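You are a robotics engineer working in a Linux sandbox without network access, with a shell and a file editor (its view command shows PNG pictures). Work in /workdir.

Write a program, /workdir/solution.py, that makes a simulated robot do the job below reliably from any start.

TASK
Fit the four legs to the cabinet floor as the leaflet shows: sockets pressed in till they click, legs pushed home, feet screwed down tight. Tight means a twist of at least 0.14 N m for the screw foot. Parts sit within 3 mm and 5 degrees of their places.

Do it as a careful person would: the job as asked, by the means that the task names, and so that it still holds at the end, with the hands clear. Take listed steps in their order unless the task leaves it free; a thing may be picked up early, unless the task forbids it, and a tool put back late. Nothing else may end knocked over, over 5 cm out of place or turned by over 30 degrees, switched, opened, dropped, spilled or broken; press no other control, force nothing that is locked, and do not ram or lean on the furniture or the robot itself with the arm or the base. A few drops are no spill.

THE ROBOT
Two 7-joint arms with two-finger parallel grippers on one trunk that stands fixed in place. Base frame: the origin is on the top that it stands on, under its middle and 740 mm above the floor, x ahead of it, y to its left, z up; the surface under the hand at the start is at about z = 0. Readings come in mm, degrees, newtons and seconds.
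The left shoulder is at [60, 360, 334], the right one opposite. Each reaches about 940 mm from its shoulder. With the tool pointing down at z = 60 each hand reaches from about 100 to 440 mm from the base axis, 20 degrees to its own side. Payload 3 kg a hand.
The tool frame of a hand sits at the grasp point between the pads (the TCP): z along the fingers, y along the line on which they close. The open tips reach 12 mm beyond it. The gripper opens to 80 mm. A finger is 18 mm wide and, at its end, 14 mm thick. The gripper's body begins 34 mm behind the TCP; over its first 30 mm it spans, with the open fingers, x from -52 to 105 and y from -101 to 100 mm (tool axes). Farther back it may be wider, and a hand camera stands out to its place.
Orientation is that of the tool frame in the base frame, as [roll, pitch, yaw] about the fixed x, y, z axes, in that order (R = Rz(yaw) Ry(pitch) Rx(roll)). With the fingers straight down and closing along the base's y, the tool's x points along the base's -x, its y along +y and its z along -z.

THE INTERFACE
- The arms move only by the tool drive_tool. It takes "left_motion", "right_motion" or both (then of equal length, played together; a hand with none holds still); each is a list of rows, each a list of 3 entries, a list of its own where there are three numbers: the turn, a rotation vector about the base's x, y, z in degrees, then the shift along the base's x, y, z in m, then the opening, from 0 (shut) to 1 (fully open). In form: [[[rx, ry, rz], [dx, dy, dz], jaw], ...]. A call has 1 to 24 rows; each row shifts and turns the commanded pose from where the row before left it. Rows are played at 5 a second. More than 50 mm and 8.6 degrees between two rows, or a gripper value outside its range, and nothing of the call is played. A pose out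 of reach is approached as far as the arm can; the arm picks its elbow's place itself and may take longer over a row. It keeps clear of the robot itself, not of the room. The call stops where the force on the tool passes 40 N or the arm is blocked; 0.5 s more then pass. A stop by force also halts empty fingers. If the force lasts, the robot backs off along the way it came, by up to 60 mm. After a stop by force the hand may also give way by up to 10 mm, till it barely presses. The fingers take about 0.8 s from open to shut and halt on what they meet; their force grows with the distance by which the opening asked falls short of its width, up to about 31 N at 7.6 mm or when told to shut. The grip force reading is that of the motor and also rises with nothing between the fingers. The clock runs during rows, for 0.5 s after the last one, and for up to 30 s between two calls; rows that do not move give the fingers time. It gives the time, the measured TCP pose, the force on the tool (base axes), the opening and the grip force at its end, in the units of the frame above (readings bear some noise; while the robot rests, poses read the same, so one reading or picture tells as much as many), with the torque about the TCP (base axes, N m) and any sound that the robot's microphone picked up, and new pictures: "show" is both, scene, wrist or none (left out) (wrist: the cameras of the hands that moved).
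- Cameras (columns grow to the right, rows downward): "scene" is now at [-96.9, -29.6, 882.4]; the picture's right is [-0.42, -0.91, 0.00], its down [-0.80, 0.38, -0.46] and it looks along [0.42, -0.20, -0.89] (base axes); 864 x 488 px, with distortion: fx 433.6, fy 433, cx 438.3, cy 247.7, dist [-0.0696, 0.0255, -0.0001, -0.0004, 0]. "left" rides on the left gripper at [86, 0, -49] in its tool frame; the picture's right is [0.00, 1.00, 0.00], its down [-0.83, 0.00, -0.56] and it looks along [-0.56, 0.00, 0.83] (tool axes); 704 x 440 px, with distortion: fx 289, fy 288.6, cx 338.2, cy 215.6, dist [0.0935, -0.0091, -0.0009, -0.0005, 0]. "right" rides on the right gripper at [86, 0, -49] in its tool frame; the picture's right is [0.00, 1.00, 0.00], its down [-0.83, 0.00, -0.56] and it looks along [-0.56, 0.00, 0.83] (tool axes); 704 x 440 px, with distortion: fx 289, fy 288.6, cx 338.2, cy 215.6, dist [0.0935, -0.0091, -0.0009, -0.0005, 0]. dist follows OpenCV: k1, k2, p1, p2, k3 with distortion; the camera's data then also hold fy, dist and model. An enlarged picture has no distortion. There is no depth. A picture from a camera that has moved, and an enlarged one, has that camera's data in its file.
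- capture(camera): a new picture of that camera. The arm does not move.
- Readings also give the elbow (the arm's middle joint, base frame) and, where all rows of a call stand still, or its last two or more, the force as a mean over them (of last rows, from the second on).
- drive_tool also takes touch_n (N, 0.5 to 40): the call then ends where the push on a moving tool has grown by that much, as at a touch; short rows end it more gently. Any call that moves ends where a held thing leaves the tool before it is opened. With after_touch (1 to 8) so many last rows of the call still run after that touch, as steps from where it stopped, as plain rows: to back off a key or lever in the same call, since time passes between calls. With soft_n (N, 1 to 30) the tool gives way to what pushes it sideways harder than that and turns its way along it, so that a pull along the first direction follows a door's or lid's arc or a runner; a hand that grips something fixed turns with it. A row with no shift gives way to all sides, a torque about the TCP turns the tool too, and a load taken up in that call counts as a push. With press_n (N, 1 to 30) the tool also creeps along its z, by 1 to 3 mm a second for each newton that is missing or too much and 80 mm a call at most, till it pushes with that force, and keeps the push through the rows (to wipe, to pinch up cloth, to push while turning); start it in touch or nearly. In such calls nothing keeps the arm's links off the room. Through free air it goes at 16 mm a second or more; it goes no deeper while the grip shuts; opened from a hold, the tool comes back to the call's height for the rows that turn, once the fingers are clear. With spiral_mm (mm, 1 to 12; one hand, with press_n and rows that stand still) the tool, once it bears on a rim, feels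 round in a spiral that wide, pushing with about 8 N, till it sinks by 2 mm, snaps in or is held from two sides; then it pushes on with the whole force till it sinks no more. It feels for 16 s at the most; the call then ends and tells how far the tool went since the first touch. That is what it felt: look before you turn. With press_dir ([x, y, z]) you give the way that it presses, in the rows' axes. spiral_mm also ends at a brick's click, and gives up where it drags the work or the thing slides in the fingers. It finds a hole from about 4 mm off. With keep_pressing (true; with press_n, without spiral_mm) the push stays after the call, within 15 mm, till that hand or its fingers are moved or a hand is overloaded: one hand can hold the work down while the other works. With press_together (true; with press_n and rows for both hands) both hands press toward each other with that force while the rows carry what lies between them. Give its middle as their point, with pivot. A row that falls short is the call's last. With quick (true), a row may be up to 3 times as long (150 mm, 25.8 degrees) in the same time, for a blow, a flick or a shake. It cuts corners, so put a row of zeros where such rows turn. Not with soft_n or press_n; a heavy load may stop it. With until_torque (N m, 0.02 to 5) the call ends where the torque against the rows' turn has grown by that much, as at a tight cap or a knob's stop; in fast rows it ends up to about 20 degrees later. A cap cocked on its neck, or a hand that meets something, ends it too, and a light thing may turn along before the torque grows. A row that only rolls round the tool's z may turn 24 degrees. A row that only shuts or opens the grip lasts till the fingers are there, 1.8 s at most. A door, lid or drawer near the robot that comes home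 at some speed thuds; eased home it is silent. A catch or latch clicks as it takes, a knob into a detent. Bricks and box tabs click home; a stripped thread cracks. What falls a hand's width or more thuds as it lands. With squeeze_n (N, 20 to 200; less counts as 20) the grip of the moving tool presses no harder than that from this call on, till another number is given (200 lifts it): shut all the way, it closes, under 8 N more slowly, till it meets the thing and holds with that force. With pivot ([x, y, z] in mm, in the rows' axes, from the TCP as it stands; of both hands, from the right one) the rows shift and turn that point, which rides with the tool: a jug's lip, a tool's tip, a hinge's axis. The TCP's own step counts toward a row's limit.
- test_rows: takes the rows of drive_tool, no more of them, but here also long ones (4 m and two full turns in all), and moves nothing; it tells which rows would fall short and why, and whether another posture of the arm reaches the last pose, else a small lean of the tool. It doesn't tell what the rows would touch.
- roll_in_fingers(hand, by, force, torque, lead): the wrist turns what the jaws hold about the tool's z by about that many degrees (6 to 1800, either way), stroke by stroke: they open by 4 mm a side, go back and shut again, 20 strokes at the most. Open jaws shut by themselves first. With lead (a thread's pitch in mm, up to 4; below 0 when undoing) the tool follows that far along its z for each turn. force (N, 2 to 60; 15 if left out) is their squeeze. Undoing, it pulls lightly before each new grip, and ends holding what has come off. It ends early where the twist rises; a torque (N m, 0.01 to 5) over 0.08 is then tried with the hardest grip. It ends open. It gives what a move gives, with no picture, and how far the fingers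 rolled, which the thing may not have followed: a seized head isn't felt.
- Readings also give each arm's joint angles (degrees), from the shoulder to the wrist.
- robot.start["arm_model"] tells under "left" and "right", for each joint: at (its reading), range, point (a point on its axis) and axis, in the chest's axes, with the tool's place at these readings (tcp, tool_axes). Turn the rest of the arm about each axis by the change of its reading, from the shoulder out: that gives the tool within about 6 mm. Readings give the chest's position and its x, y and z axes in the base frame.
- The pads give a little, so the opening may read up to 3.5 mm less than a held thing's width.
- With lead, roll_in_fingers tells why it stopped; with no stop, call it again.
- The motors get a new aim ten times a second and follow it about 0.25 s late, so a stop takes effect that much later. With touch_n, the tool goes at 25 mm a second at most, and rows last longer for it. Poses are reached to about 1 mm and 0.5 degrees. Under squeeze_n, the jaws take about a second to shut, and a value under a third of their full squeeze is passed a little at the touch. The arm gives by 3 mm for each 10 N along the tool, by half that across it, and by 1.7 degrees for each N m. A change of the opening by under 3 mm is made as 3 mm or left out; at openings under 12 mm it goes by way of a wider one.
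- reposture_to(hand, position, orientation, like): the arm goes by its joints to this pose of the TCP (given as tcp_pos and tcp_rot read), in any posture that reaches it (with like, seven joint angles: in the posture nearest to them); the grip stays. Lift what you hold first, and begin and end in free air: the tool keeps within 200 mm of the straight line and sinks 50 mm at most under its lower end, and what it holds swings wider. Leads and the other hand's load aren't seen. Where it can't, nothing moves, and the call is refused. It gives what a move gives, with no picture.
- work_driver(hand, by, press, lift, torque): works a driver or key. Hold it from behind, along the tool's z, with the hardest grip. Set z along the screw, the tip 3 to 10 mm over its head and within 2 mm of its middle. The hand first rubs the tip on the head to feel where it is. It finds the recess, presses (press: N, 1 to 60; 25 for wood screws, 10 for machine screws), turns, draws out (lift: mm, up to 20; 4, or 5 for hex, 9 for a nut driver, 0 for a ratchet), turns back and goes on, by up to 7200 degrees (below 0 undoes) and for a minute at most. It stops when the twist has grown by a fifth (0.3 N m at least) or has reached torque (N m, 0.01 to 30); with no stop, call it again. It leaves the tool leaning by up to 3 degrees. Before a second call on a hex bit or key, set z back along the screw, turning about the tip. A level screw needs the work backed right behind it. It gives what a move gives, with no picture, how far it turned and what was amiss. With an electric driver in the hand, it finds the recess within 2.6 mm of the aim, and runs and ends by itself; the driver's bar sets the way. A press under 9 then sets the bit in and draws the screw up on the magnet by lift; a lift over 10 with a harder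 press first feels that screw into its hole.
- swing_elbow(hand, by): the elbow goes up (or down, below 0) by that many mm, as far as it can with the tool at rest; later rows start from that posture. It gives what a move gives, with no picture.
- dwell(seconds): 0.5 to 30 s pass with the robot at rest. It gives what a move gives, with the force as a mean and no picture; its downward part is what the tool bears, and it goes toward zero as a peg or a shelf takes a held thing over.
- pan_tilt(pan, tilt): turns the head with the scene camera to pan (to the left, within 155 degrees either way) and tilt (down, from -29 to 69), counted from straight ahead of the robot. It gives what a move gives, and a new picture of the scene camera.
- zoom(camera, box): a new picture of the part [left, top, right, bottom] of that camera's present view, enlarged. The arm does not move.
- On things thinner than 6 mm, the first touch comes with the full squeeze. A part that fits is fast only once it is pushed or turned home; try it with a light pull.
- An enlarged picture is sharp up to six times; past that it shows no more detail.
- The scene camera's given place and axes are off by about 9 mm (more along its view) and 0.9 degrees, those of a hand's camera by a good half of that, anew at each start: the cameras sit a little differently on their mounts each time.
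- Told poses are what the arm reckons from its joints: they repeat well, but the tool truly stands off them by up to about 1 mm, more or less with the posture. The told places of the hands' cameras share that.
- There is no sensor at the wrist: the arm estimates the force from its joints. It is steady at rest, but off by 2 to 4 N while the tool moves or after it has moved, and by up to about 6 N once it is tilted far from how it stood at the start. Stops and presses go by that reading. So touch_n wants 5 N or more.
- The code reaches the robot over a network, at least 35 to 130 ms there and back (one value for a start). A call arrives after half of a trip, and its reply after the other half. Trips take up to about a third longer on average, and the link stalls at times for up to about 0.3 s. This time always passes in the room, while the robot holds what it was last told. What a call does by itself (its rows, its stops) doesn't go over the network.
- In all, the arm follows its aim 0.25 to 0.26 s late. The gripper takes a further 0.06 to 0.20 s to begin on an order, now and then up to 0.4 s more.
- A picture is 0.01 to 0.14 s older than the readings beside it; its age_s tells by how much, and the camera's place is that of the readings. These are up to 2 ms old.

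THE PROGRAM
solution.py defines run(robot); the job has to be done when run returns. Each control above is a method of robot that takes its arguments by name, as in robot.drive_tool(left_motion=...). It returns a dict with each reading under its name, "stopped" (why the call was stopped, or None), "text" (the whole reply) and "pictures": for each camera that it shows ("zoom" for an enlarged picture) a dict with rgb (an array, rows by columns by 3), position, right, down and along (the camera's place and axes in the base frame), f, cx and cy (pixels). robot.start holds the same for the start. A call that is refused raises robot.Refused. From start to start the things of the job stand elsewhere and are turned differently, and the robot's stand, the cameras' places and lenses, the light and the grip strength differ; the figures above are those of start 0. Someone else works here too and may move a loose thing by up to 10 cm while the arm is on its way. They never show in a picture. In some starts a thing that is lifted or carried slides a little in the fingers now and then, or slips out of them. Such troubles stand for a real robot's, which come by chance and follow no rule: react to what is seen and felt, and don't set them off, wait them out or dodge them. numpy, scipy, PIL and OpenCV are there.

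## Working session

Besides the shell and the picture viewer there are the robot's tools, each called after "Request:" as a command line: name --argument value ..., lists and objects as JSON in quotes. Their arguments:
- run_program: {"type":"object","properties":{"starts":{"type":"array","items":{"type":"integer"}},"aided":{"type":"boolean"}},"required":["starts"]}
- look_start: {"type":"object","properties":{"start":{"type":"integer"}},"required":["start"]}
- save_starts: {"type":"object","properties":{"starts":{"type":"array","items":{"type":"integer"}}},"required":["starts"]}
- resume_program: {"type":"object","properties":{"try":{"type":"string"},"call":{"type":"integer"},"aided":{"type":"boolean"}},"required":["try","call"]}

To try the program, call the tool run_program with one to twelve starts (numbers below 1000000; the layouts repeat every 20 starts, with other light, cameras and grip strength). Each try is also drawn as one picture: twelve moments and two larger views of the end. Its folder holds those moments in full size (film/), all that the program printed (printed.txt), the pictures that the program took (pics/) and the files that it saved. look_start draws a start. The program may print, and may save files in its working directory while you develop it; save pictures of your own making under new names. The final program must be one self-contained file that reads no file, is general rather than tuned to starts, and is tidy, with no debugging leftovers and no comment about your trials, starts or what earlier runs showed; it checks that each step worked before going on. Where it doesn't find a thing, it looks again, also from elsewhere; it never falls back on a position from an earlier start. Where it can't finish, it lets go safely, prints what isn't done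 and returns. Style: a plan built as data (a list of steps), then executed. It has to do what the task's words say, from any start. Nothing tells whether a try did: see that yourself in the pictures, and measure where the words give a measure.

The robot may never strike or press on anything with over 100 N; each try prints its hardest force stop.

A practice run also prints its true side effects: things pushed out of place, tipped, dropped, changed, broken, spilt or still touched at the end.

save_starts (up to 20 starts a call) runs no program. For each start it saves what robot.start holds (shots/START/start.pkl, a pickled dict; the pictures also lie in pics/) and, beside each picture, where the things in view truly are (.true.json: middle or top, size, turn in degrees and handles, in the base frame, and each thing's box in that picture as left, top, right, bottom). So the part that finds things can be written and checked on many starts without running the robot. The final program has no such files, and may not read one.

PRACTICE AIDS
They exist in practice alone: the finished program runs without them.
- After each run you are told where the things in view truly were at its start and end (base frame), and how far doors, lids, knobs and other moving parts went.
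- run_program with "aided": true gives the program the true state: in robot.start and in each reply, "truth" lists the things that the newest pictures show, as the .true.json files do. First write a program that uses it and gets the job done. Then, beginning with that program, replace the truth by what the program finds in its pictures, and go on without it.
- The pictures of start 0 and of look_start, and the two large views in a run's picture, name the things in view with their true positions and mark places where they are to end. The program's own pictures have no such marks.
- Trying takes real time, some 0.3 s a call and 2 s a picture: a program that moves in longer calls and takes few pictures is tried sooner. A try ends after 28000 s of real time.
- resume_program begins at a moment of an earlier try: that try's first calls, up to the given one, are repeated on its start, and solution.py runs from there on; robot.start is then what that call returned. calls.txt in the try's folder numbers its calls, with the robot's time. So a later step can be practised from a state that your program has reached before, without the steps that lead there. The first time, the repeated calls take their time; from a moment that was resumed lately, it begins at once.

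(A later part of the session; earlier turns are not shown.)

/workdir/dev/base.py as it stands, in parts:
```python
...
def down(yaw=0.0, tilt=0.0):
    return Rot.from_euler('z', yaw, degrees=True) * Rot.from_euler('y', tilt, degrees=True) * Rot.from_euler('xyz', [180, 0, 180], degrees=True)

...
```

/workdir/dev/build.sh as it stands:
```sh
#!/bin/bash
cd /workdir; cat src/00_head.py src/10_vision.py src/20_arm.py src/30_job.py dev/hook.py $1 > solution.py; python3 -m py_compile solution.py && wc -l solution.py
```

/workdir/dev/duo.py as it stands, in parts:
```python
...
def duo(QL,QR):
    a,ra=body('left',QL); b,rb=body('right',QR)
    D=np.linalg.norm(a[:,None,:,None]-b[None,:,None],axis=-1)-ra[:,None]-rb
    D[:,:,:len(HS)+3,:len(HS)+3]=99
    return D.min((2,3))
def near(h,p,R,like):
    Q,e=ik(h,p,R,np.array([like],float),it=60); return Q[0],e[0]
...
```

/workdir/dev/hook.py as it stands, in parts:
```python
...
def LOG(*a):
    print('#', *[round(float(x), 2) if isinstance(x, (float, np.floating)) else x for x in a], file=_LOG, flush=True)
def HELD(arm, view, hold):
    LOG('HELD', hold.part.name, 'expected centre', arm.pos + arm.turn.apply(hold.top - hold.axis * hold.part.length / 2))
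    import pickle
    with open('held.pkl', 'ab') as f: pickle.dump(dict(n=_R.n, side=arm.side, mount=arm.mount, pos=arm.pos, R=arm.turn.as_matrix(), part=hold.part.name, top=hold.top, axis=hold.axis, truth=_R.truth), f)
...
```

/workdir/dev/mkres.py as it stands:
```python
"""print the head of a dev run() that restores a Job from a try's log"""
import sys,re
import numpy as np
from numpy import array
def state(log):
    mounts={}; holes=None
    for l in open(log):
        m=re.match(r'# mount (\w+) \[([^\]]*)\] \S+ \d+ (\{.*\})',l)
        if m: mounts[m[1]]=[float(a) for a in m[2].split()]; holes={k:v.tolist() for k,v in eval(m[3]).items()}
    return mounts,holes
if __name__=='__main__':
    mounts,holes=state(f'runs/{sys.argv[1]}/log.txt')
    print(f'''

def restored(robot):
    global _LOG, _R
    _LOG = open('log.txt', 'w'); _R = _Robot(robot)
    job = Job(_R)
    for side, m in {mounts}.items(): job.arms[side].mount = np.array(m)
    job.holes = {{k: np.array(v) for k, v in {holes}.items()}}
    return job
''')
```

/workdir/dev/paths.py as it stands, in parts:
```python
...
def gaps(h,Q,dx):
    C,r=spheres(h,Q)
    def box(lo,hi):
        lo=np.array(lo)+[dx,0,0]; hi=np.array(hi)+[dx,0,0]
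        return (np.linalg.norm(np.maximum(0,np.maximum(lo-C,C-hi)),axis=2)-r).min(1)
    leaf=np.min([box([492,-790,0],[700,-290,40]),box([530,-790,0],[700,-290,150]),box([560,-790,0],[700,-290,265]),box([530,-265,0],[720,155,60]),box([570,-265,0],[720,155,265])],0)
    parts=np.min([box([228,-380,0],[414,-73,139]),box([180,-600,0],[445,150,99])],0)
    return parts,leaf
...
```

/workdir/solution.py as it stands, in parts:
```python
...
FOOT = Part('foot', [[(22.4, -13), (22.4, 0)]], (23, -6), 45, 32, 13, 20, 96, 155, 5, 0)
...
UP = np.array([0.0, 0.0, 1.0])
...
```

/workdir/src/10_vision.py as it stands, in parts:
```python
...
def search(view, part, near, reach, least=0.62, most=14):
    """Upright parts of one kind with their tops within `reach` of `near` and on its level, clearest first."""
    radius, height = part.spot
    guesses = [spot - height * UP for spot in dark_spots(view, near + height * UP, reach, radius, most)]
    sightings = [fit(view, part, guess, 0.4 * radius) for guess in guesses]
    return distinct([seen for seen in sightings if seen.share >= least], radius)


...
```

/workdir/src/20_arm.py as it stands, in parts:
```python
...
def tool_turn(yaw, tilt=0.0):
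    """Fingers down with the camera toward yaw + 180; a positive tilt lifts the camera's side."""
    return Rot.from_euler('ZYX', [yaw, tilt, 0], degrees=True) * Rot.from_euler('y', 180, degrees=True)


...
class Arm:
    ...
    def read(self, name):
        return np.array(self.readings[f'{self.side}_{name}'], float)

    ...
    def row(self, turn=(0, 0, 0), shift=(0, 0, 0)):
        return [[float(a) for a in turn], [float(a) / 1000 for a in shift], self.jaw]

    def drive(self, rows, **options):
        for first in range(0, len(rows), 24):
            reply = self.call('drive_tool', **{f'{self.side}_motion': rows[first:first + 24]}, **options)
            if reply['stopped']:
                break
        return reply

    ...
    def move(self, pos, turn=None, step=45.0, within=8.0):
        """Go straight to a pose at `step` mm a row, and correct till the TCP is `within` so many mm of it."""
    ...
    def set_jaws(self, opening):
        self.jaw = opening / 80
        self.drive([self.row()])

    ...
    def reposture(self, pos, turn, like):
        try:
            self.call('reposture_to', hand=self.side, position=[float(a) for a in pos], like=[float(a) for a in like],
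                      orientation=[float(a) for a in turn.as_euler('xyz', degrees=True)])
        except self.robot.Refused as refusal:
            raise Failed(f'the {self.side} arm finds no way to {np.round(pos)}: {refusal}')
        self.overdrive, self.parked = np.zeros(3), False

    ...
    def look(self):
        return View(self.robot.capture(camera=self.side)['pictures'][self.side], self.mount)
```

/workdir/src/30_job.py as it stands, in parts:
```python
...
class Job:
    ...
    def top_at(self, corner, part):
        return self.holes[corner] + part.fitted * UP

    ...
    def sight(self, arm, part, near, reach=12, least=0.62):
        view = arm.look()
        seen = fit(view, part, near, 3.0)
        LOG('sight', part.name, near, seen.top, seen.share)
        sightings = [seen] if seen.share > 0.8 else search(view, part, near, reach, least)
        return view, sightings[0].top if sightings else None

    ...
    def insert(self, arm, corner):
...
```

View /workdir/runs/019_start2/film.png

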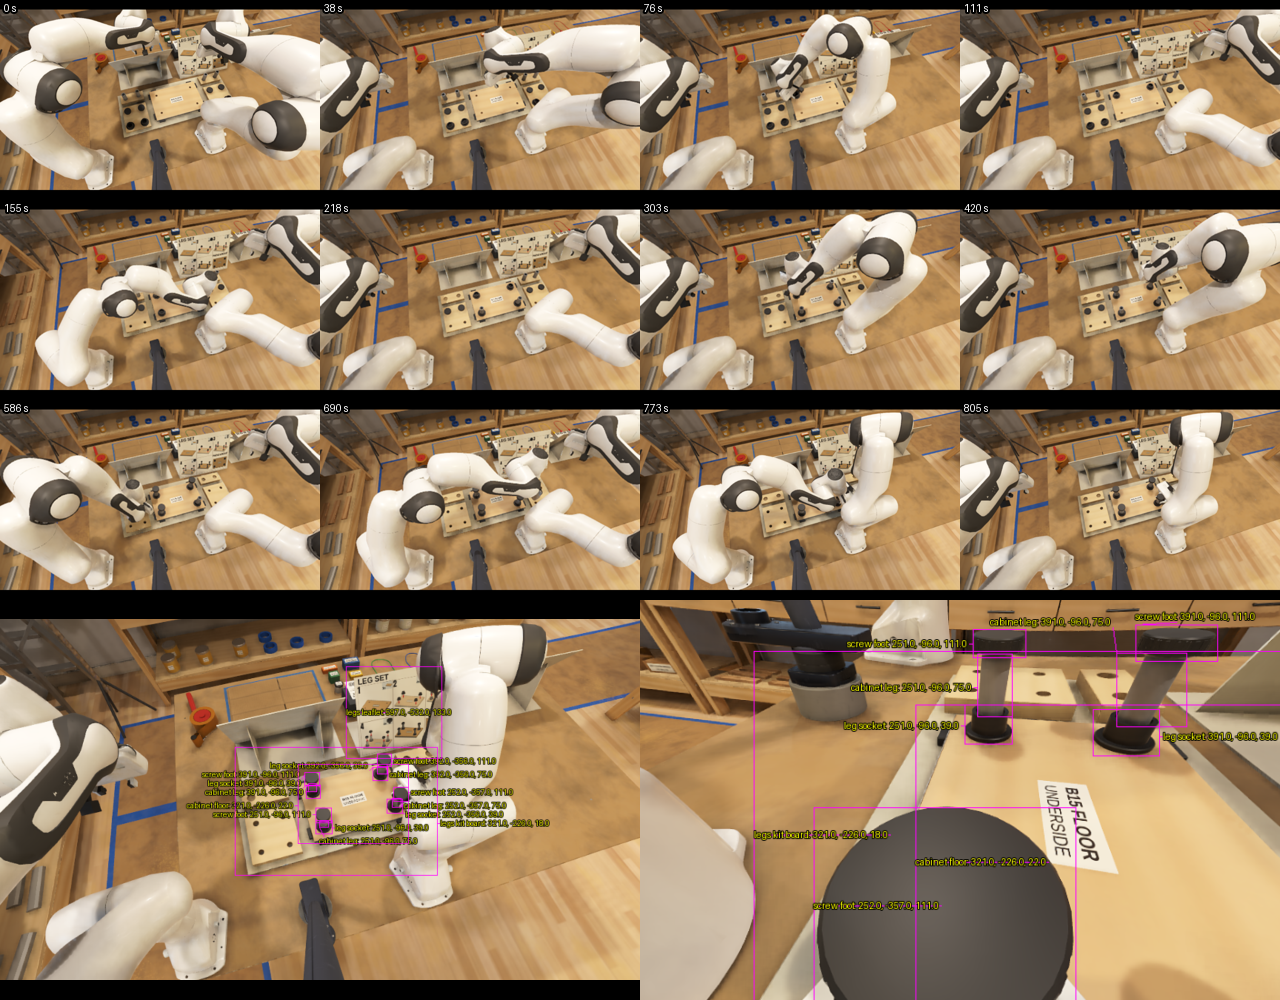

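```bash
cd /workdir; for f in runs/018_start*/log.txt; do grep -B2 -A4 "spiral_mm" $f | cut -c1-330 | sed -e 's/\[[- 0-9]*\]//; s/ t [0-9.]* / /' ; done | grep -v "^--" | awk '{ $1=""; print }' | sed -e 's/\[[-0-9., ]*\] F/F/' | cut -c1-260 | head -90
```

```text
 drive L 6 {'touch_n': 6} [251.8, -96.7, 60.3] F [0.2, 0.6, 2.5] Tz 0.15 w 39.6 q stopped in row 4 (left hand): the force on the tool changed by as much as was asked; the commanded pose now lies on the row's line, as far along as th
 touch socket near left depth 1.4 off [ 0.4 0.4 -1.4]
 drive L 3 {'press_n': 30, 'spiral_mm': 4} [251.6, -96.8, 49.9] F [-1.7, 1.0, 3.3] Tz 0.13 w 39.6 q the left tool went since the first touch: [-0.4, 0.2, -8.0] heard: snap stopped in row 3 (left hand): it sank and bears again, or is held from two sides; the co
 spiral 11.8 [ 0.2 0.3 -11.8]
 drive L 8 {'press_n': 30} [251.8, -97.2, 49.6] F [-6.8, 11.2, 29.7] Tz 0.14 w 39.6 q
 pressed 12.1 [ 0.4 -0.1 -12.1]
 drive L 1 [251.7, -97.1, 49.5] F [-1.4, -1.0, 1.2] Tz 0.18 w 53.6 q
 drive L 6 {'touch_n': 6} [251.5, -95.1, 61.8] F [1.8, 1.5, -1.8] Tz 0.16 w 39.3 q stopped in row 4 (left hand): the force on the tool changed by as much as was asked; the commanded pose now lies on the row's line, as far along as th
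 touch socket near left depth 1.1 off [-0.3 -0.4 -1.1]
 drive L 3 {'press_n': 30, 'spiral_mm': 4} [250.7, -95.0, 52.0] F [-0.2, 2.4, 1.6] Tz 0.17 w 39.3 q the left tool went since the first touch: [-0.8, 0.1, -8.1] heard: snap stopped in row 3 (left hand): it sank and bears again, or is held from two sides; the co
 spiral 10.9 [ -1.1 -0.3 -10.9]
 drive L 8 {'press_n': 30} [250.8, -95.4, 51.8] F [-5.0, 13.2, 31.4] Tz 0.18 w 39.3 q
 pressed 11.1 [ -1. -0.7 -11.1]
 drive L 1 [250.8, -95.1, 51.8] F [0.3, 0.8, -0.5] Tz 0.22 w 54.3 q
 drive L 7 {'touch_n': 6} [251.1, -96.4, 140.9] F [0.8, 1.5, 2.7] Tz 0.14 w 44.3 q stopped in row 5 (left hand): the force on the tool changed by as much as was asked; the commanded pose now lies on the row's line, as far along as th
 touch foot near left depth 2.1 off [-0.1 -0.1 -2.1]
 drive L 3 {'press_n': 10, 'spiral_mm': 4} [251.1, -96.6, 139.8] F [1.2, -0.1, 8.2] Tz 0.1 w 44.3 q the left tool went since the first touch: [-0.2, 0.0, -1.1]
 spiral 3.2 [-0.1 -0.3 -3.2]
 pressed 3.2 [-0.1 -0.3 -3.2]
 drive L 1 [251.1, -96.6, 140.0] F [0.6, -0.2, 1.5] Tz 0.1 w 59.4 q
 STEP run_down left near left
 drive L 6 {'touch_n': 6} [249.8, -356.5, 59.8] F [0.1, -0.8, 2.0] Tz 0.15 w 39.4 q stopped in row 4 (left hand): the force on the tool changed by as much as was asked; the commanded pose now lies on the row's line, as far along as th
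 touch socket near right depth 1.3 off [ 0.6 -0.1 -1.3]
 drive L 3 {'press_n': 30, 'spiral_mm': 4} [249.6, -356.1, 50.0] F [-0.3, 1.9, 3.2] Tz 0.16 w 39.4 q the left tool went since the first touch: [-0.2, 0.5, -7.6] heard: snap stopped in row 3 (left hand): it sank and bears again, or is held from two sides; the c
 spiral 11.1 [ 0.4 0.3 -11.1]
 drive L 8 {'press_n': 30} [249.9, -357.2, 49.9] F [-4.5, 13.7, 28.9] Tz 0.11 w 39.4 q
 pressed 11.2 [ 0.7 -0.8 -11.2]
 drive L 1 [249.5, -356.8, 49.9] F [0.0, 0.0, 2.2] Tz 0.05 w 54.4 q
 drive R 7 {'touch_n': 6} [391.9, -95.7, 148.1] F [0.2, -0.9, 1.0] Tz 0.11 w 43.9 q stopped in row 2 (right hand): the force on the tool changed by as much as was asked; the commanded pose now lies on the row's line, as far along as t
 touch foot far left depth -4.1 off [0.5 0.4 4.1]
 drive R 3 {'press_n': 10, 'spiral_mm': 4} [391.5, -93.7, 145.6] F [0.3, -4.8, 9.2] Tz -0.07 w 43.9 q the right tool went since the first touch: [-0.1, 1.9, -2.3]
 spiral -1.6 [0.1 2.4 1.6]
 pressed -1.6 [0.1 2.4 1.6]
 drive R 1 [391.5, -93.9, 145.8] F [-0.3, -0.3, 0.5] Tz -0.08 w 59.0 q
 STEP run_down right far left
 drive R 6 {'touch_n': 6} [390.5, -356.0, 142.2] F [2.8, -0.7, 0.2] Tz 0.17 w 44.6 q stopped in row 4 (right hand): the force on the tool changed by as much as was asked; the commanded pose now lies on the row's line, as far along as t
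 touch foot far right depth 0.9 off [-0.1 -0.2 -0.9]
 drive R 3 {'press_n': 10, 'spiral_mm': 4} [392.1, -356.4, 140.6] F [-0.7, 0.5, 8.9] Tz 0.06 w 44.6 q the right tool went since the first touch: [0.9, -0.6, -1.3]
 spiral 2.5 [ 1.5 -0.6 -2.5]
 pressed 2.5 [ 1.5 -0.6 -2.5]
 drive R 1 [392.0, -356.6, 140.8] F [0.8, 1.6, -0.6] Tz 0.1 w 59.4 q
 STEP run_down right far right
 drive L 6 {'touch_n': 6} [251.5, -95.6, 62.0] F [-0.9, -0.9, 1.3] Tz -0.16 w 39.3 q stopped in row 4 (left hand): the force on the tool changed by as much as was asked; the commanded pose now lies on the row's line, as far along as th
 touch socket near left depth 1.2 off [ 0.3 -0.1 -1.2]
 drive L 3 {'press_n': 30, 'spiral_mm': 4} [250.9, -95.4, 52.0] F [-0.5, 0.7, 2.2] Tz -0.04 w 39.3 q the left tool went since the first touch: [-0.4, 0.1, -7.8] heard: snap stopped in row 3 (left hand): it sank and bears again, or is held from two sides; the c
 spiral 11.2 [ -0.3 0.1 -11.2]
 drive L 8 {'press_n': 30} [251.0, -95.7, 51.8] F [-4.5, 10.1, 29.4] Tz -0.12 w 39.3 q
 pressed 11.4 [ -0.2 -0.2 -11.4]
 drive L 1 [250.9, -95.5, 51.8] F [-0.5, -0.8, 1.0] Tz -0.15 w 54.3 q
 drive L 6 {'touch_n': 6} [254.8, -356.1, 140.2] F [1.4, -1.1, 0.2] Tz 0.21 w 44.6 q stopped in row 6 (left hand): the force on the tool changed by as much as was asked; the commanded pose now lies on the row's line, as far along as th
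 touch foot near right depth 3.2 off [-0.1 -0.3 -3.2]
 drive L 3 {'press_n': 10, 'spiral_mm': 4} [252.6, -353.7, 139.7] F [1.9, -2.9, 4.9] Tz 0.24 w 44.6 q the left tool went since the first touch: [-2.4, 2.9, -0.4]
 spiral 3.7 [-2.3 2.1 -3.7]
 pressed 3.7 [-2.3 2.1 -3.7]
 drive L 1 [252.8, -353.8, 140.0] F [1.0, 1.2, -0.9] Tz 0.22 w 58.5 q
 STEP run_down left near right
```

```bash
cd /workdir; for p in socket leg foot; do echo $p touch; grep -h "^# touch $p" runs/018_start*/log.txt | awk '{print $7}' | sort -n | tr '\n' ' '; echo; echo pressed;  grep -h -A6 "^# touch $p" runs/018_start*/log.txt | grep "^# pressed" | awk '{print $3}' | sort -n | tr '\n' ' '; echo; done; grep -h "left the tool" -B3 -A8 runs/018_start*/log.txt | cut -c1-250 | head -60
```

```text
socket touch
1.1 1.2 1.3 1.4 1.6 2.3 2.4 2.5 2.5 2.6 2.7 2.7 2.8 2.8 2.8 2.9 2.9 2.9 2.9 3.0 3.0 3.0 3.0 3.0 3.0 3.0 3.1 3.1 3.1 3.1 3.3 3.3 3.4 3.5 3.7 3.8 3.8 3.9 3.9 4.0 4.0 4.1 4.1 4.1 4.2 4.2 4.3 4.6 
pressed
10.7 10.7 10.8 11.0 11.0 11.1 11.1 11.1 11.1 11.1 11.1 11.2 11.2 11.2 11.2 11.2 11.2 11.2 11.3 11.3 11.3 11.3 11.3 11.3 11.3 11.3 11.3 11.3 11.3 11.4 11.4 11.5 11.5 11.6 11.7 11.7 11.7 11.7 11.8 11.8 11.9 12.1 12.2 12.2 12.3 12.5 12.8 13.0 
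leg touch
19.5 19.6 19.8 19.8 19.8 19.8 19.8 19.9 19.9 19.9 19.9 19.9 19.9 19.9 19.9 19.9 19.9 19.9 20.0 20.0 20.0 20.0 20.0 20.0 20.0 20.0 20.0 20.1 20.1 20.1 20.1 20.1 20.1 20.1 20.1 20.1 20.1 20.2 20.2 20.2 20.3 20.7 
pressed
19.8 20.1 20.1 20.2 20.2 20.2 20.3 20.3 20.3 20.3 20.3 20.4 20.4 20.4 20.4 20.4 20.4 20.4 20.4 20.4 20.4 20.4 20.4 20.4 20.4 20.4 20.5 20.5 20.5 20.5 20.5 20.5 20.5 20.5 20.6 20.6 20.6 20.6 20.7 20.7 20.7 21.0 
foot touch
-4.1 0.9 2.1 3.2 4.6 4.6 4.7 4.7 4.7 4.7 4.7 4.7 4.7 4.7 4.71 4.8 4.8 4.8 4.8 4.8 4.8 4.8 4.8 4.9 4.9 4.9 4.9 4.9 5.0 5.0 5.0 5.0 5.1 5.2 5.2 5.3 
pressed
-1.6 2.5 3.2 3.7 4.6 4.6 4.7 4.7 4.7 4.7 4.7 4.7 4.7 4.7 4.71 4.8 4.8 4.8 4.8 4.8 4.8 4.8 4.8 4.9 4.9 4.9 4.9 4.9 5.0 5.0 5.0 5.0 5.1 5.2 5.2 5.3 
# sight leg [426.4 123.5  98.5] [426.3 123.4  98.5] 0.99
123 drive L 6  t 159.4 [426.3, 123.3, 84.6] [180.0, -0.1, 147.1] F [0.1, -0.7, 1.3] Tz 0.0 w 51.5 q [ 29  12   3 149  -2  19   1]
124 drive L 1  t 161.1 [426.2, 123.4, 84.6] [180.0, 0.0, 147.1] F [0.2, -0.7, 1.4] Tz -0.01 w 27.4 q [ 29  12   3 149  -2  19   1]
125 drive L 4  t 162.1 [426.7, 123.6, 187.3] [180.0, 0.2, 147.1] F [-0.3, 0.7, -1.1] Tz 0.02 w 0.0 q [ 29  -5   4 149   1  36   0] stopped in row 4 (left hand): the held thing left the tool; the commanded pose is now the measured one
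# FAILED the left arm was stopped: stopped in row 4 (left hand): the held thing left the tool; the commanded pose is now the measured one
126 capture scene
127 test_rows every row is in reach
128 drive L 8  t 164.4 [250.3, -96.2, 187.2] [179.9, 0.1, 112.7] F [1.1, 1.2, -0.3] Tz 0.07 w 0.0 q [ 45   4  22 138  -2  38   2] heard: thud
129 capture left socket [251.0, -96.0, 39.0] y-101.0 t0;
# sight socket [251.1 -96.5  56.5] [251.1 -97.2  56.5] 0.98
# HELD leg expected centre [250.4 -96.3 163.6]
# FAILED the leg slipped out of the fingers
130 capture scene
--
# sight leg [ 426.5 -575.1   99.2] [ 426.5 -575.5   99.2] 0.94
173 drive R 6  t 243.6 [426.5, -576.0, 84.9] [180.0, 0.3, 149.6] F [1.2, 0.7, -0.1] Tz -0.03 w 52.0 q [-30  10   0 151   0  18   0]
174 drive R 1  t 244.8 [426.5, -576.0, 85.0] [180.0, 0.3, 149.6] F [1.2, 0.6, 0.0] Tz -0.03 w 27.6 q [-30  10   0 151   0  18   0]
175 drive R 4  t 246.0 [426.4, -576.5, 187.9] [180.0, 0.4, 149.6] F [0.7, 0.7, -0.6] Tz -0.03 w 0.0 q [-30  -7  -1 151   0  35   0] stopped in row 4 (right hand): the held thing left the tool; the commanded pose is now the measured one
# FAILED the right arm was stopped: stopped in row 4 (right hand): the held thing left the tool; the commanded pose is now the measured one
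176 capture scene
177 test_rows every row is in reach
178 drive R 6  t 248.1 [390.3, -354.9, 188.1] [179.8, -0.2, -179.0] F [0.3, 0.8, 0.1] Tz 0.0 w 0.0 q [ -8 -24  11 167   8  37  -6]
179 capture right socket [391.0, -356.0, 39.0] y-35.0 t0;
# sight socket [ 391.1 -355.2   57.2] [ 390.9 -356.2   57.2] 1.0
# HELD leg expected centre [ 389.9 -354.8  164.8]
# FAILED the leg slipped out of the fingers
180 capture scene
--
# sight leg [ 427.6 -577.3   99.6] [ 427.5 -577.1   99.6] 0.97
174 drive R 6  t 240.5 [426.6, -577.1, 85.6] [-179.9, 0.0, 149.7] F [0.0, -0.2, -1.1] Tz 0.01 w 52.1 q [-31  10   0 151   0  19   0]
175 drive R 1  t 241.8 [426.6, -577.1, 85.7] [-179.9, 0.0, 149.7] F [0.0, -0.2, -0.7] Tz 0.01 w 27.6 q [-31  10   0 151   0  19   0]
176 drive R 4  t 243.0 [426.3, -577.2, 188.4] [-180.0, 0.2, 149.8] F [0.5, 0.2, -1.8] Tz -0.14 w 0.0 q [-30  -7   0 151   0  36   0] stopped in row 4 (right hand): the held thing left the tool; the commanded pose is now the measured one
# FAILED the right arm was stopped: stopped in row 4 (right hand): the held thing left the tool; the commanded pose is now the measured one
177 capture scene
178 test_rows every row is in reach
179 drive R 6  t 245.1 [391.2, -357.4, 188.4] [-180.0, 0.2, -179.5] F [0.4, -0.8, -1.0] Tz -0.12 w 0.0 q [ -9 -24  11 167   8  36  -6]
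180 capture right socket [391.0, -357.0, 39.0] y-35.0 t0;
# sight socket [ 392.  -356.5   57.6] [ 392.4 -356.4   57.6] 1.0
# HELD leg expected centre [ 392.1 -357.4  164.8]
# FAILED the leg slipped out of the fingers
181 capture scene
```

```bash
cd /workdir; cat > dev/tw.py <<'E'
import sys,re,glob
for f in sorted(glob.glob(sys.argv[1]+'/log.txt')):
    seq=[];name=None;rel={}
    for l in open(f):
        if 'STEP' in l and seq: print(f.split('/')[1][4:],name,' '.join(seq)); seq=[]
        if 'STEP tighten' in l: name=' '.join(l.split()[-2:])
        if l.startswith('# twist'): seq.append('%d'%round(100*float(l.split()[2])))
        if l.startswith('# released'): seq.append('| rel %s;'%l.split()[3])
    if seq: print(f.split('/')[1][4:],name,' '.join(seq))
E
python3 dev/tw.py 'runs/018*'; python3 dev/tw.py 'runs/016*'; grep -c "heard: snap" runs/018*/log.txt | tr '\n' ' '; grep -oh "heard: [a-z, ]*" runs/018*/log.txt | cut -c1-20 | sort | uniq -c
```

```text
start10 near left 12 10 7 14 14 14 12 19 64 | rel 0.63;
start10 far left 10 12 13 15 28 23 21 38 | rel 0.4;
start12 near left 14 19 18 18 20 24 23 22 29 | rel 0.39;
start12 far left 17 16 16 14 16 18 18 51 | rel 0.49;
start13 near left 14 18 20 23 21 25 32 | rel 0.23;
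start13 far left 17 19 20 19 27 34 | rel 0.27;
start14 near left 0 -6 0 -3 8 10 13 46 | rel 0.52;
start14 far left 12 10 16 21 21 28 26 25 56 | rel 0.7;
start2 near left 10 14 17 23 22 16 16 47 | rel 0.47;
start2 far left 11 10 17 18 22 29 | rel 0.29;
start5 near left 6 12 21 20 27 32 | rel 0.26;
start5 far left 11 15 15 14 18 20 22 18 63 | rel 0.54;
start7 near left 20 23 15 28 23 34 | rel 0.27;
start7 far left 9 17 15 29 | rel 0.19; 22 25 21 27 48 | rel 0.62;
start8 near left 7 10 12 14 14 19 17 24 50 | rel 0.58;
start8 far left 7 9 9 17 15 17 24 29 | rel 0.26;
start9 near left 15 15 17 24 30 | rel 0.27;
start9 far left 10 15 25 17 23 21 28 49 | rel 0.46;
start1 near left 17 20 19 21 28 42 | rel 0.34;
start1 far left 19 17 18 23 24 51 | rel 0.57;
start1 near right 14 10 12 17 21 34 | rel 0.42;
start1 far right 12 14 14 16 25 45 | rel 0.34;
start6 near left 10 17 13 22 29 | rel 0.23;
start6 far left 17 11 15 22 23 39 | rel 0.43;
start6 near right 13 20 18 21 25 49 | rel 0.46;
start6 far right 15 20 25 23 24 44 | rel 0.52;
runs/018_start0/log.txt:4 runs/018_start10/log.txt:4 runs/018_start11/log.txt:4 runs/018_start12/log.txt:4 runs/018_start13/log.txt:4 runs/018_start14/log.txt:4 runs/018_start2/log.txt:4 runs/018_start3/log.txt:4 runs/018_start5/log.txt:4 runs/018_start7/log.txt:4 runs/018_start8/log.txt:4 runs/018_start9/log.txt:4       1 heard: pop
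      1 heard: pop stopped 
     44 heard: snap
      4 heard: snap stopped 
      1 heard: thud
```

```bash
cd /workdir; cat > dev/tight.py <<'E'
import sys,re,glob,pickle,numpy as np
def load(f):
    out=[]
    with open(f,'rb') as h:
        while True:
            try: out.append(pickle.load(h))
            except EOFError: return out
for d in sorted(glob.glob(sys.argv[1])):
    caps=load(d+'/caps.pkl'); n=0; ev={}; step=None; holes=None
    for l in open(d+'/log.txt'):
        m=re.match(r'(\d+) ',l)
        if m: n=int(m[1])
        if l.startswith('# mount'): holes=eval(l[l.index('{'):],{'array':np.array})
        if 'STEP' in l: step=l
        c=re.search(r'(near|far) (left|right)',step or '')
        if l.startswith('# HELD foot'): ev.setdefault(c[0],{})['in']=n
        if l.startswith('# released'): ev[c[0]]['done']=n; ev[c[0]]['rel']=l.split()[2:]
        if l.startswith('# height foot'): ev[c[0]].setdefault('run',n)
    def rel(cap,h):
        T=cap['truth'] or []
        g=lambda name:[t for t in T if t['name']==name and np.hypot(*(np.array(t['centre'])-h)[:2])<12]
        f,l=g('screw foot'),g('cabinet leg')
        return (f[0]['yaw']-l[0]['yaw']) if f and l else None
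    for c,e in ev.items():
        if 'done' not in e: continue
        a=[rel(k,holes[c]) for k in caps if k['n']==e['in']][0]
        r=[rel(k,holes[c]) for k in caps if k['n']==e['run']][0]
        b=[x for x in (rel(k,holes[c]) for k in caps if k['n']>e['done']) if x is not None]
        w=lambda x:(x-a+180)%360-180
        print(d[5:],c,'after run',r is not None and w(r),'end',[w(x) for x in b[:1]],e['rel'])
E
python3 dev/tight.py 'runs/018*'; python3 dev/tight.py 'runs/016_start[16]'
```

```text
018_start10 far left after run 20.0 end [1.0] ['0.38', '0.4']
018_start10 near left after run 19.0 end [1.0] ['0.64', '0.63']
018_start12 far left after run 17.0 end [0.0] ['0.51', '0.49']
018_start12 near left after run 21.0 end [0.0] ['0.29', '0.39']
018_start13 far left after run 19.0 end [4.0] ['0.34', '0.27']
018_start13 near left after run 19.0 end [3.0] ['0.32', '0.23']
018_start14 far left after run 19.0 end [-1.0] ['0.56', '0.7']
018_start14 near left after run 17.0 end [0.0] ['0.46', '0.52']
018_start2 far left after run 19.0 end [5.0] ['0.29', '0.29']
018_start2 near left after run 18.0 end [0.0] ['0.47', '0.47']
018_start5 far left after run 19.0 end [-1.0] ['0.63', '0.54']
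018_start5 near left after run 21.0 end [7.0] ['0.32', '0.26']
018_start7 far left after run 19.0 end [0.0] ['0.48', '0.62']
018_start7 near left after run 19.0 end [5.0] ['0.34', '0.27']
018_start8 far left after run 21.0 end [2.0] ['0.29', '0.26']
018_start8 near left after run 19.0 end [-1.0] ['0.5', '0.58']
018_start9 far left after run 18.0 end [0.0] ['0.49', '0.46']
018_start9 near left after run 19.0 end [7.0] ['0.3', '0.27']Traceback (most recent call last):
  File "/workdir/dev/tight.py", line 9, in <module>
    caps=load(d+'/caps.pkl'); n=0; ev={}; step=None; holes=None
  File "/workdir/dev/tight.py", line 4, in load
    with open(f,'rb') as h:
         ~~~~^^^^^^^^
FileNotFoundError: [Errno 2] No such file or directory: 'runs/016_start1/caps.pkl'
```

```bash
cd /workdir; python3 dev/mkres.py 018_start2 > /tmp/x.py
cat >> /tmp/x.py <<'E'
def run(robot):
    job = restored(robot)
    L, R = job.arms['left'], job.arms['right']
    R.jaw = 0
    top = job.top_at('near right', FOOT)
    turn = tool_turn(260, -20); pointing = turn.apply(UP)
    L.reposture(top - 80 * pointing, turn, [38,38,40,100,-25,32,-15])
    _, seen = job.sight(L, FOOT, top, least=0.5)
    pos = seen + UP
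    L.jaw = 61 / 80
    L.move(pos - 30 * pointing, turn)
    L.move(pos, turn, step=15.0, within=1.2)
    L.set_jaws(0)
    tw = lambda: (L.read('torque')[2] - R.read('torque')[2]) / 2
    rest = tw()
    for i in range(28):
        L.drive([L.row(turn=-1.5 * UP)])
        LOG('twist', tw() - rest, L.read('torque')[2], R.read('torque')[2])
    L.set_jaws(61)
    LOG('rel', tw() - rest)
    L.move(top - 80 * pointing)
    L.look()
E
dev/build.sh /tmp/x.py
```

```text
754 solution.py
```

Request:
resume_program --try "018_start2" --call 413 --aided true

```text
start 2: the program ran to its end; ended at 801 s after 36 calls; force stops 0; side effects: legs leg2 is still touched; picture: runs/020_start2/film.png
truly, at the start (base frame, mm): cabinet leg middle [426.0, 124.0, 62.0], turned -90.0 degrees; cabinet leg middle [426.0, 29.0, 62.0], turned -90.0 degrees; cabinet leg middle [426.0, -481.0, 62.0], turned -90.0 degrees; cabinet leg middle [426.0, -576.0, 62.0], turned -90.0 degrees; leg socket middle [216.0, 124.0, 44.0], turned -90.0 degrees; screw foot middle [321.0, 124.0, 35.0], turned -90.0 degrees; leg socket middle [216.0, 29.0, 44.0], turned -90.0 degrees; screw foot middle [321.0, 29.0, 35.0], turned -90.0 degrees; screw foot middle [321.0, -481.0, 35.0], turned -90.0 degrees; leg socket middle [216.0, -576.0, 44.0], turned -90.0 degrees; screw foot middle [321.0, -576.0, 35.0], turned -90.0 degrees; carton leaflet middle [626.0, -55.0, 133.0], turned 90.0 degrees; legs leaflet middle [597.0, -532.0, 133.0], turned -91.0 degrees; cabinet floor middle [321.0, -226.0, 22.0], turned -90.0 degrees; legs kit board middle [321.0, -226.0, 18.0], turned -90.0 degrees; parts carton back top flap middle [836.0, 30.0, 12.0], turned to 0.0 degrees (shut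 90.0, open 0.0)
truly, at the end (base frame, mm): cabinet leg middle [251.0, -96.0, 75.0], turned 3.0 degrees; cabinet leg middle [252.0, -356.0, 75.0], turned 101.0 degrees; cabinet leg middle [391.0, -96.0, 75.0], turned 92.0 degrees; leg socket middle [251.0, -96.0, 39.0], turned -102.0 degrees; screw foot middle [251.0, -96.0, 111.0], turned 11.0 degrees; leg socket middle [252.0, -356.0, 39.0], turned -160.0 degrees; screw foot middle [252.0, -356.0, 111.0], turned 110.0 degrees; leg socket middle [391.0, -96.0, 39.0], turned -14.0 degrees; screw foot middle [391.0, -96.0, 111.0], turned 103.0 degrees; cabinet floor middle [321.0, -226.0, 22.0], turned -90.0 degrees; legs kit board middle [321.0, -226.0, 18.0], turned -90.0 degrees; legs leaflet middle [597.0, -532.0, 133.0], turned -91.0 degrees
truly, parts that move: parts carton back top flap turns from 90 (shut) to 0 (open) degrees: 0 at the start, 0 to 0 on the way, 0 at the end
```

```bash
cd /workdir; grep -v "^[0-9]* drive L 1 " runs/020_start2/log.txt | cut -c1-220; grep heard runs/020_start2/log.txt; grep "drive L 1 " runs/020_start2/log.txt | sed 's/.*\] \[\([^]]*\)\] F.*/\1/' | awk '{printf "%s ", $3}'
```

```text
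1 repos L 0  t 769.9 [255.4, -329.1, 202.0] [179.9, 20.0, 79.9] F [1.4, -0.2, -1.2] Tz 0.03 w 47.8 q [ 38  37  40 101 -23  32 -15]
2 capture left socket [252.0, -356.0, 39.0] y-160.0 t0; leg [252.0, -357.0, 75.0] y123.0 t0; foot [252.0, -357.0, 111.0] y151.0 t0;
# sight foot [ 250.4 -355.8  126.7] [ 250.9 -356.7  126.7] 0.73
3 drive L 3  t 771.4 [252.2, -345.5, 155.2] [-180.0, 20.0, 79.9] F [-0.7, 0.1, 0.4] Tz 0.0 w 60.7 q [ 42  44  36  98 -26  30 -13]
4 drive L 3  t 772.6 [250.8, -357.6, 127.8] [-179.9, 19.9, 80.4] F [0.1, 1.0, 0.6] Tz -0.09 w 60.7 q [ 45  48  33  94 -27  29 -12]
# twist 0.12 0.02 -0.36
# twist 0.07 -0.07 -0.36
# twist 0.17 0.08 -0.41
# twist 0.21 0.15 -0.42
# twist 0.22 0.16 -0.43
# twist 0.26 0.19 -0.46
# twist 0.28 0.24 -0.47
# twist 0.27 0.19 -0.49
# twist 0.26 0.17 -0.49
# twist 0.26 0.17 -0.48
# twist 0.3 0.23 -0.51
# twist 0.27 0.16 -0.52
# twist 0.28 0.21 -0.5
# twist 0.41 0.34 -0.63
# twist 0.45 0.35 -0.68
# twist 0.48 0.42 -0.68
# twist 0.48 0.41 -0.7
# twist 0.52 0.44 -0.75
# twist 0.45 0.48 -0.56
# twist 0.47 0.5 -0.59
# twist 0.51 0.45 -0.71
# twist 0.58 0.47 -0.83
# twist 0.54 0.49 -0.73
# twist 0.64 0.64 -0.77
# twist 0.58 0.62 -0.68
# twist 0.37 0.4 -0.48
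# twist 0.35 0.4 -0.43
# twist 0.35 0.44 -0.41
# rel -0.1
35 drive L 3  t 801.2 [254.4, -328.4, 201.2] [-179.8, 20.1, 38.3] F [0.1, -1.0, -0.4] Tz -0.04 w 61.4 q [ 29  49  53  91 -23  50 -59]
36 capture left leg [252.0, -356.0, 75.0] y101.0 t0; socket [252.0, -356.0, 39.0] y-160.0 t0; foot [252.0, -356.0, 111.0] y110.0 t0;
80.3 78.8 77.5 76.1 74.7 73.0 71.7 70.1 68.8 67.1 65.6 64.3 62.7 61.1 59.9 58.7 56.9 55.8 54.2 52.6 51.4 49.8 48.2 46.7 45.1 44.0 42.2 40.5 39.3 38.3 
```

```bash
cd /workdir; cat dev/slides.py; python3 dev/slides.py 'runs/018*' | head -20
```

```text
import pickle, numpy as np, glob, sys
np.set_printoptions(precision=1,suppress=True)
for d in sorted(glob.glob(sys.argv[1])):
    try: f=open(d+'/held.pkl','rb')
    except OSError: continue
    out=[]; n=0
    while True:
        try: h=pickle.load(f)
        except EOFError: break
        L={'socket':37,'leg':75,'foot':32}[h['part']]; n+=1
        c=h['pos']+h['R']@(h['top']-h['axis']*L/2)
        T=[t for t in h['truth'] if h['part'] in t['name']]
        if not T: continue
        t=min(T,key=lambda t:np.linalg.norm(np.array(t['centre'])-c))
        e=h['R'].T@(np.array(t['centre'])-c)
        if np.abs(e).max()>2 or t['tilt']>1: out.append(f"#{n} {h['part']}{h['side'][0]} {e} t{t['tilt']}")
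    print(d[-11:],n,*out)
/018_start0 5 #5 legl [  0.3   0.5 124.6] t0
018_start10 12
018_start11 8 #8 legr [ -1.6  -1.6 125.8] t0
018_start12 12
018_start13 12 #11 footl [-0.1 -0.1  2.6] t0
018_start14 12
/018_start2 12
/018_start3 8 #7 legr [2.5 0.4 0.7] t1 #8 legr [  1.5   0.4 125.8] t0
/018_start5 12 #9 footr [-0.8  0.   8.9] t1
/018_start7 12 #10 footr [-0.3  0.4  4.4] t0
/018_start8 12
/018_start9 12
```

```bash
cd /workdir; cat > /tmp/g.py <<'E'
import sys; sys.path.insert(0,'/workdir/dev')
from duo import *
print('carry socket tilt 30')
for t,b in (((391,-96),38.6),((391,-356),0.7)):
  for roll in (0,30,45,60,90):
    out=[]
    for z in (150,50):
      R=down(b+roll,30); q,e=near('right',np.array([*t,z]),R,[-b,0,0,140,0,30,0]); out.append(f'{q} e{e:.0f} leaf {gaps("right",q[None],0)[1][0]:.0f}')
    print(t,roll,*out)
print('holder far')
for h,y,azs,like in (('left',-96,(-105,-95,-90,-85),[37,36,-1,127,109,79,16]),('right',-356,(100,90,85,80),[1,41,-27,126,63,107,7])):
  for az in azs:
    for dx in (0,50):
      R=down(az+180,84); p=np.array([391.+dx,y,88]); o=[]
      for back,up in ((0,0),(55,0),(65,150)):
        q,e=near(h,p-back*R[:,2]*[1,1,0]+[0,0,up],R,like); o.append(f'{q} e{e:.0f} leaf {gaps(h,q[None],dx)[1][0]:.0f}')
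        if back==0: qh=q
      s='left' if h=='right' else 'right'
      Rl=down(az+180+(45 if h=='left' else -20),-20); qs,e=near(s,np.array([391.+dx,y,128]),Rl,[45,-12,10,169,57,24,-118] if s=='right' else [45,48,33,94,-27,29,-12])
      print(h,az,dx,*o,'| screwer',qs,'duo',(duo(qh[None],qs[None]) if h=='left' else duo(qs[None],qh[None]))[0],'leaf %.0f'%gaps(s,qs[None],dx)[1][0])
E
python3 /tmp/g.py
```

```text
carry socket tilt 30
(391, -96) 0 [  4.  15.  35. 129.  -8.  69.   7.] e0 leaf 71 [  1.  32.  37. 128. -22.  59.  16.] e0 leaf 36
(391, -96) 30 [  4.  14.  40. 131. -22.  68.  -9.] e0 leaf 68 [ -1.  33.  42. 129. -40.  63.   4.] e0 leaf 45
(391, -96) 45 [  4.  13.  42. 134. -29.  65. -18.] e0 leaf 74 [ -2.  33.  45. 131. -49.  63.  -3.] e0 leaf 47
(391, -96) 60 [  2.  10.  44. 138. -35.  61. -27.] e0 leaf 83 [ -4.  33.  48. 134. -58.  62.  -9.] e0 leaf 53
(391, -96) 90 [  1.   3.  45. 146. -47.  47. -44.] e0 leaf 113 [-11.  33.  54. 141. -78.  58. -22.] e0 leaf 80
(391, -356) 0 [  0.  -0.   1. 147.   0.  63.  -0.] e0 leaf 44 [ -0.  16.   1. 147.  -0.  47.   0.] e0 leaf -1
(391, -356) 30 [  2.  -2.   4. 150. -14.  61. -15.] e0 leaf 55 [  3.  15.   2. 149. -18.  45.  -9.] e0 leaf 17
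(391, -356) 45 [  3.  -3.   5. 152. -20.  58. -22.] e0 leaf 58 [  4.  14.   3. 150. -28.  43. -13.] e0 leaf 31
(391, -356) 60 [  4.  -6.   6. 155. -28.  54. -29.] e0 leaf 53 [  4.  13.   3. 153. -39.  40. -17.] e0 leaf 27
(391, -356) 90 [  4. -11.   7. 163. -44.  43. -44.] e0 leaf 55 [  5.  11.   2. 157. -65.  34. -22.] e0 leaf 38
holder far
left -105 0 [ 37.  37.  -1. 127. 109.  79.  16.] e0 leaf 34 [ 33.  35.  -4. 130. 103.  83.  15.] e0 leaf 25 [ 33.  11.  -5. 139.  99.  79.  30.] e0 leaf 41 | screwer [  33.    3.    3.  150.   41.   31. -121.] duo [87.] leaf 74
left -105 50 [ 35.  40.  -3. 120. 106.  80.  20.] e0 leaf 34 [ 32.  39.  -6. 122. 101.  84.  19.] e0 leaf 25 [ 32.  17.  -7. 131.  96.  81.  33.] e0 leaf 41 | screwer [  30.    9.    1.  143.   37.   34. -121.] duo [89.] leaf 74
left -95 0 [ 37.  34.   1. 132. 121.  76.  12.] e0 leaf 43 [ 34.  32.  -2. 137. 115.  80.  11.] e0 leaf 39 [ 34.   6.  -3. 146. 111.  73.  26.] e0 leaf 65 | screwer [  33.    4.    2.  149.   36.   35. -127.] duo [85.] leaf 78
left -95 50 [ 36.  38.  -1. 125. 117.  76.  16.] e0 leaf 43 [ 32.  36.  -4. 129. 112.  80.  15.] e0 leaf 39 [ 33.  12.  -5. 138. 107.  74.  29.] e0 leaf 65 | screwer [  31.    9.    0.  141.   33.   38. -127.] duo [87.] leaf 78
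left -90 0 [ 37.  34.   2. 134. 127.  75.  10.] e0 leaf 47 [ 34.  31.  -1. 139. 122.  79.   8.] e0 leaf 47 [ 35.   4.  -2. 149. 118.  70.  24.] e0 leaf 78 | screwer [  33.    4.    2.  148.   34.   37. -130.] duo [85.] leaf 81
left -90 50 [ 36.  37.  -0. 127. 123.  75.  14.] e0 leaf 47 [ 32.  34.  -3. 132. 118.  79.  13.] e0 leaf 47 [ 33.   9.  -4. 141. 114.  71.  27.] e0 leaf 78 | screwer [  31.   10.   -0.  140.   31.   40. -130.] duo [86.] leaf 81
left -85 0 [ 37.  33.   3. 135. 134.  74.   7.] e0 leaf 52 [ 34.  30.   1. 142. 128.  79.   6.] e0 leaf 56 [ 36.   2.   0. 151. 125.  67.  22.] e0 leaf 89 | screwer [  33.    5.    1.  147.   32.   38. -133.] duo [84.] leaf 78
left -85 50 [ 36.  36.   1. 129. 129.  73.  12.] e0 leaf 52 [ 33.  33.  -1. 135. 125.  78.  10.] e0 leaf 56 [ 34.   7.  -2. 144. 121.  68.  25.] e0 leaf 89 | screwer [  31.   10.   -0.  139.   29.   42. -133.] duo [85.] leaf 78
right 100 0 [  2.  38. -29. 134.  60. 105.   2.] e0 leaf 17 [ -3.  42. -31. 127.  56. 109.   1.] e0 leaf 10 [  1.  18. -39. 133.  50. 115.  17.] e0 leaf 43 | screwer [ 38.  57.  35.  78. -24.  38. -27.] duo [83.] leaf 43
right 100 50 [  1.  41. -27. 126.  63. 107.   6.] e0 leaf 24 [ -4.  44. -29. 119.  60. 111.   7.] e0 leaf 15 [  0.  23. -36. 125.  55. 117.  20.] e0 leaf 43 | screwer [ 37.  62.  35.  68. -23.  43. -32.] duo [83.] leaf 43
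right 90 0 [  0.  36. -30. 139.  67. 103.   1.] e0 leaf 38 [ -4.  39. -32. 133.  62. 107.   1.] e0 leaf 38 [  0.  12. -42. 140.  54. 109.  19.] e0 leaf 68 | screwer [ 36.  59.  39.  75. -25.  42. -38.] duo [88.] leaf 44
right 90 50 [  0.  38. -28. 132.  71. 104.   6.] e0 leaf 38 [ -4.  42. -30. 126.  66. 108.   6.] e0 leaf 38 [  0.  18. -38. 133.  59. 111.  21.] e0 leaf 68 | screwer [ 36.  64.  39.  64. -24.  48. -44.] duo [88.] leaf 44
right 85 0 [ -0.  35. -30. 142.  71. 102.   1.] e0 leaf 40 [ -5.  38. -33. 136.  65. 106.   1.] e0 leaf 42 [  0.   9. -43. 144.  56. 106.  20.] e0 leaf 79 | screwer [ 35.  61.  41.  73. -25.  45. -44.] duo [90.] leaf 45
right 85 50 [  0.  37. -28. 135.  74. 103.   6.] e0 leaf 40 [ -4.  40. -30. 130.  69. 107.   6.] e0 leaf 42 [  0.  15. -40. 137.  62. 108.  22.] e0 leaf 79 | screwer [ 36.  66.  40.  62. -24.  51. -49.] duo [91.] leaf 45
right 80 0 [ -1.  34. -30. 144.  75. 101.   1.] e0 leaf 42 [ -5.  37. -33. 140.  68. 105.   0.] e0 leaf 47 [  0.   6. -45. 148.  58. 103.  21.] e0 leaf 90 | screwer [ 35.  62.  42.  71. -25.  48. -49.] duo [92.] leaf 46
right 80 50 [ -0.  36. -28. 138.  78. 102.   6.] e0 leaf 42 [ -5.  39. -31. 134.  73. 105.   5.] e0 leaf 47 [  1.  11. -41. 142.  64. 104.  23.] e0 leaf 90 | screwer [ 36.  67.  42.  59. -25.  54. -54.] duo [94.] leaf 46
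```

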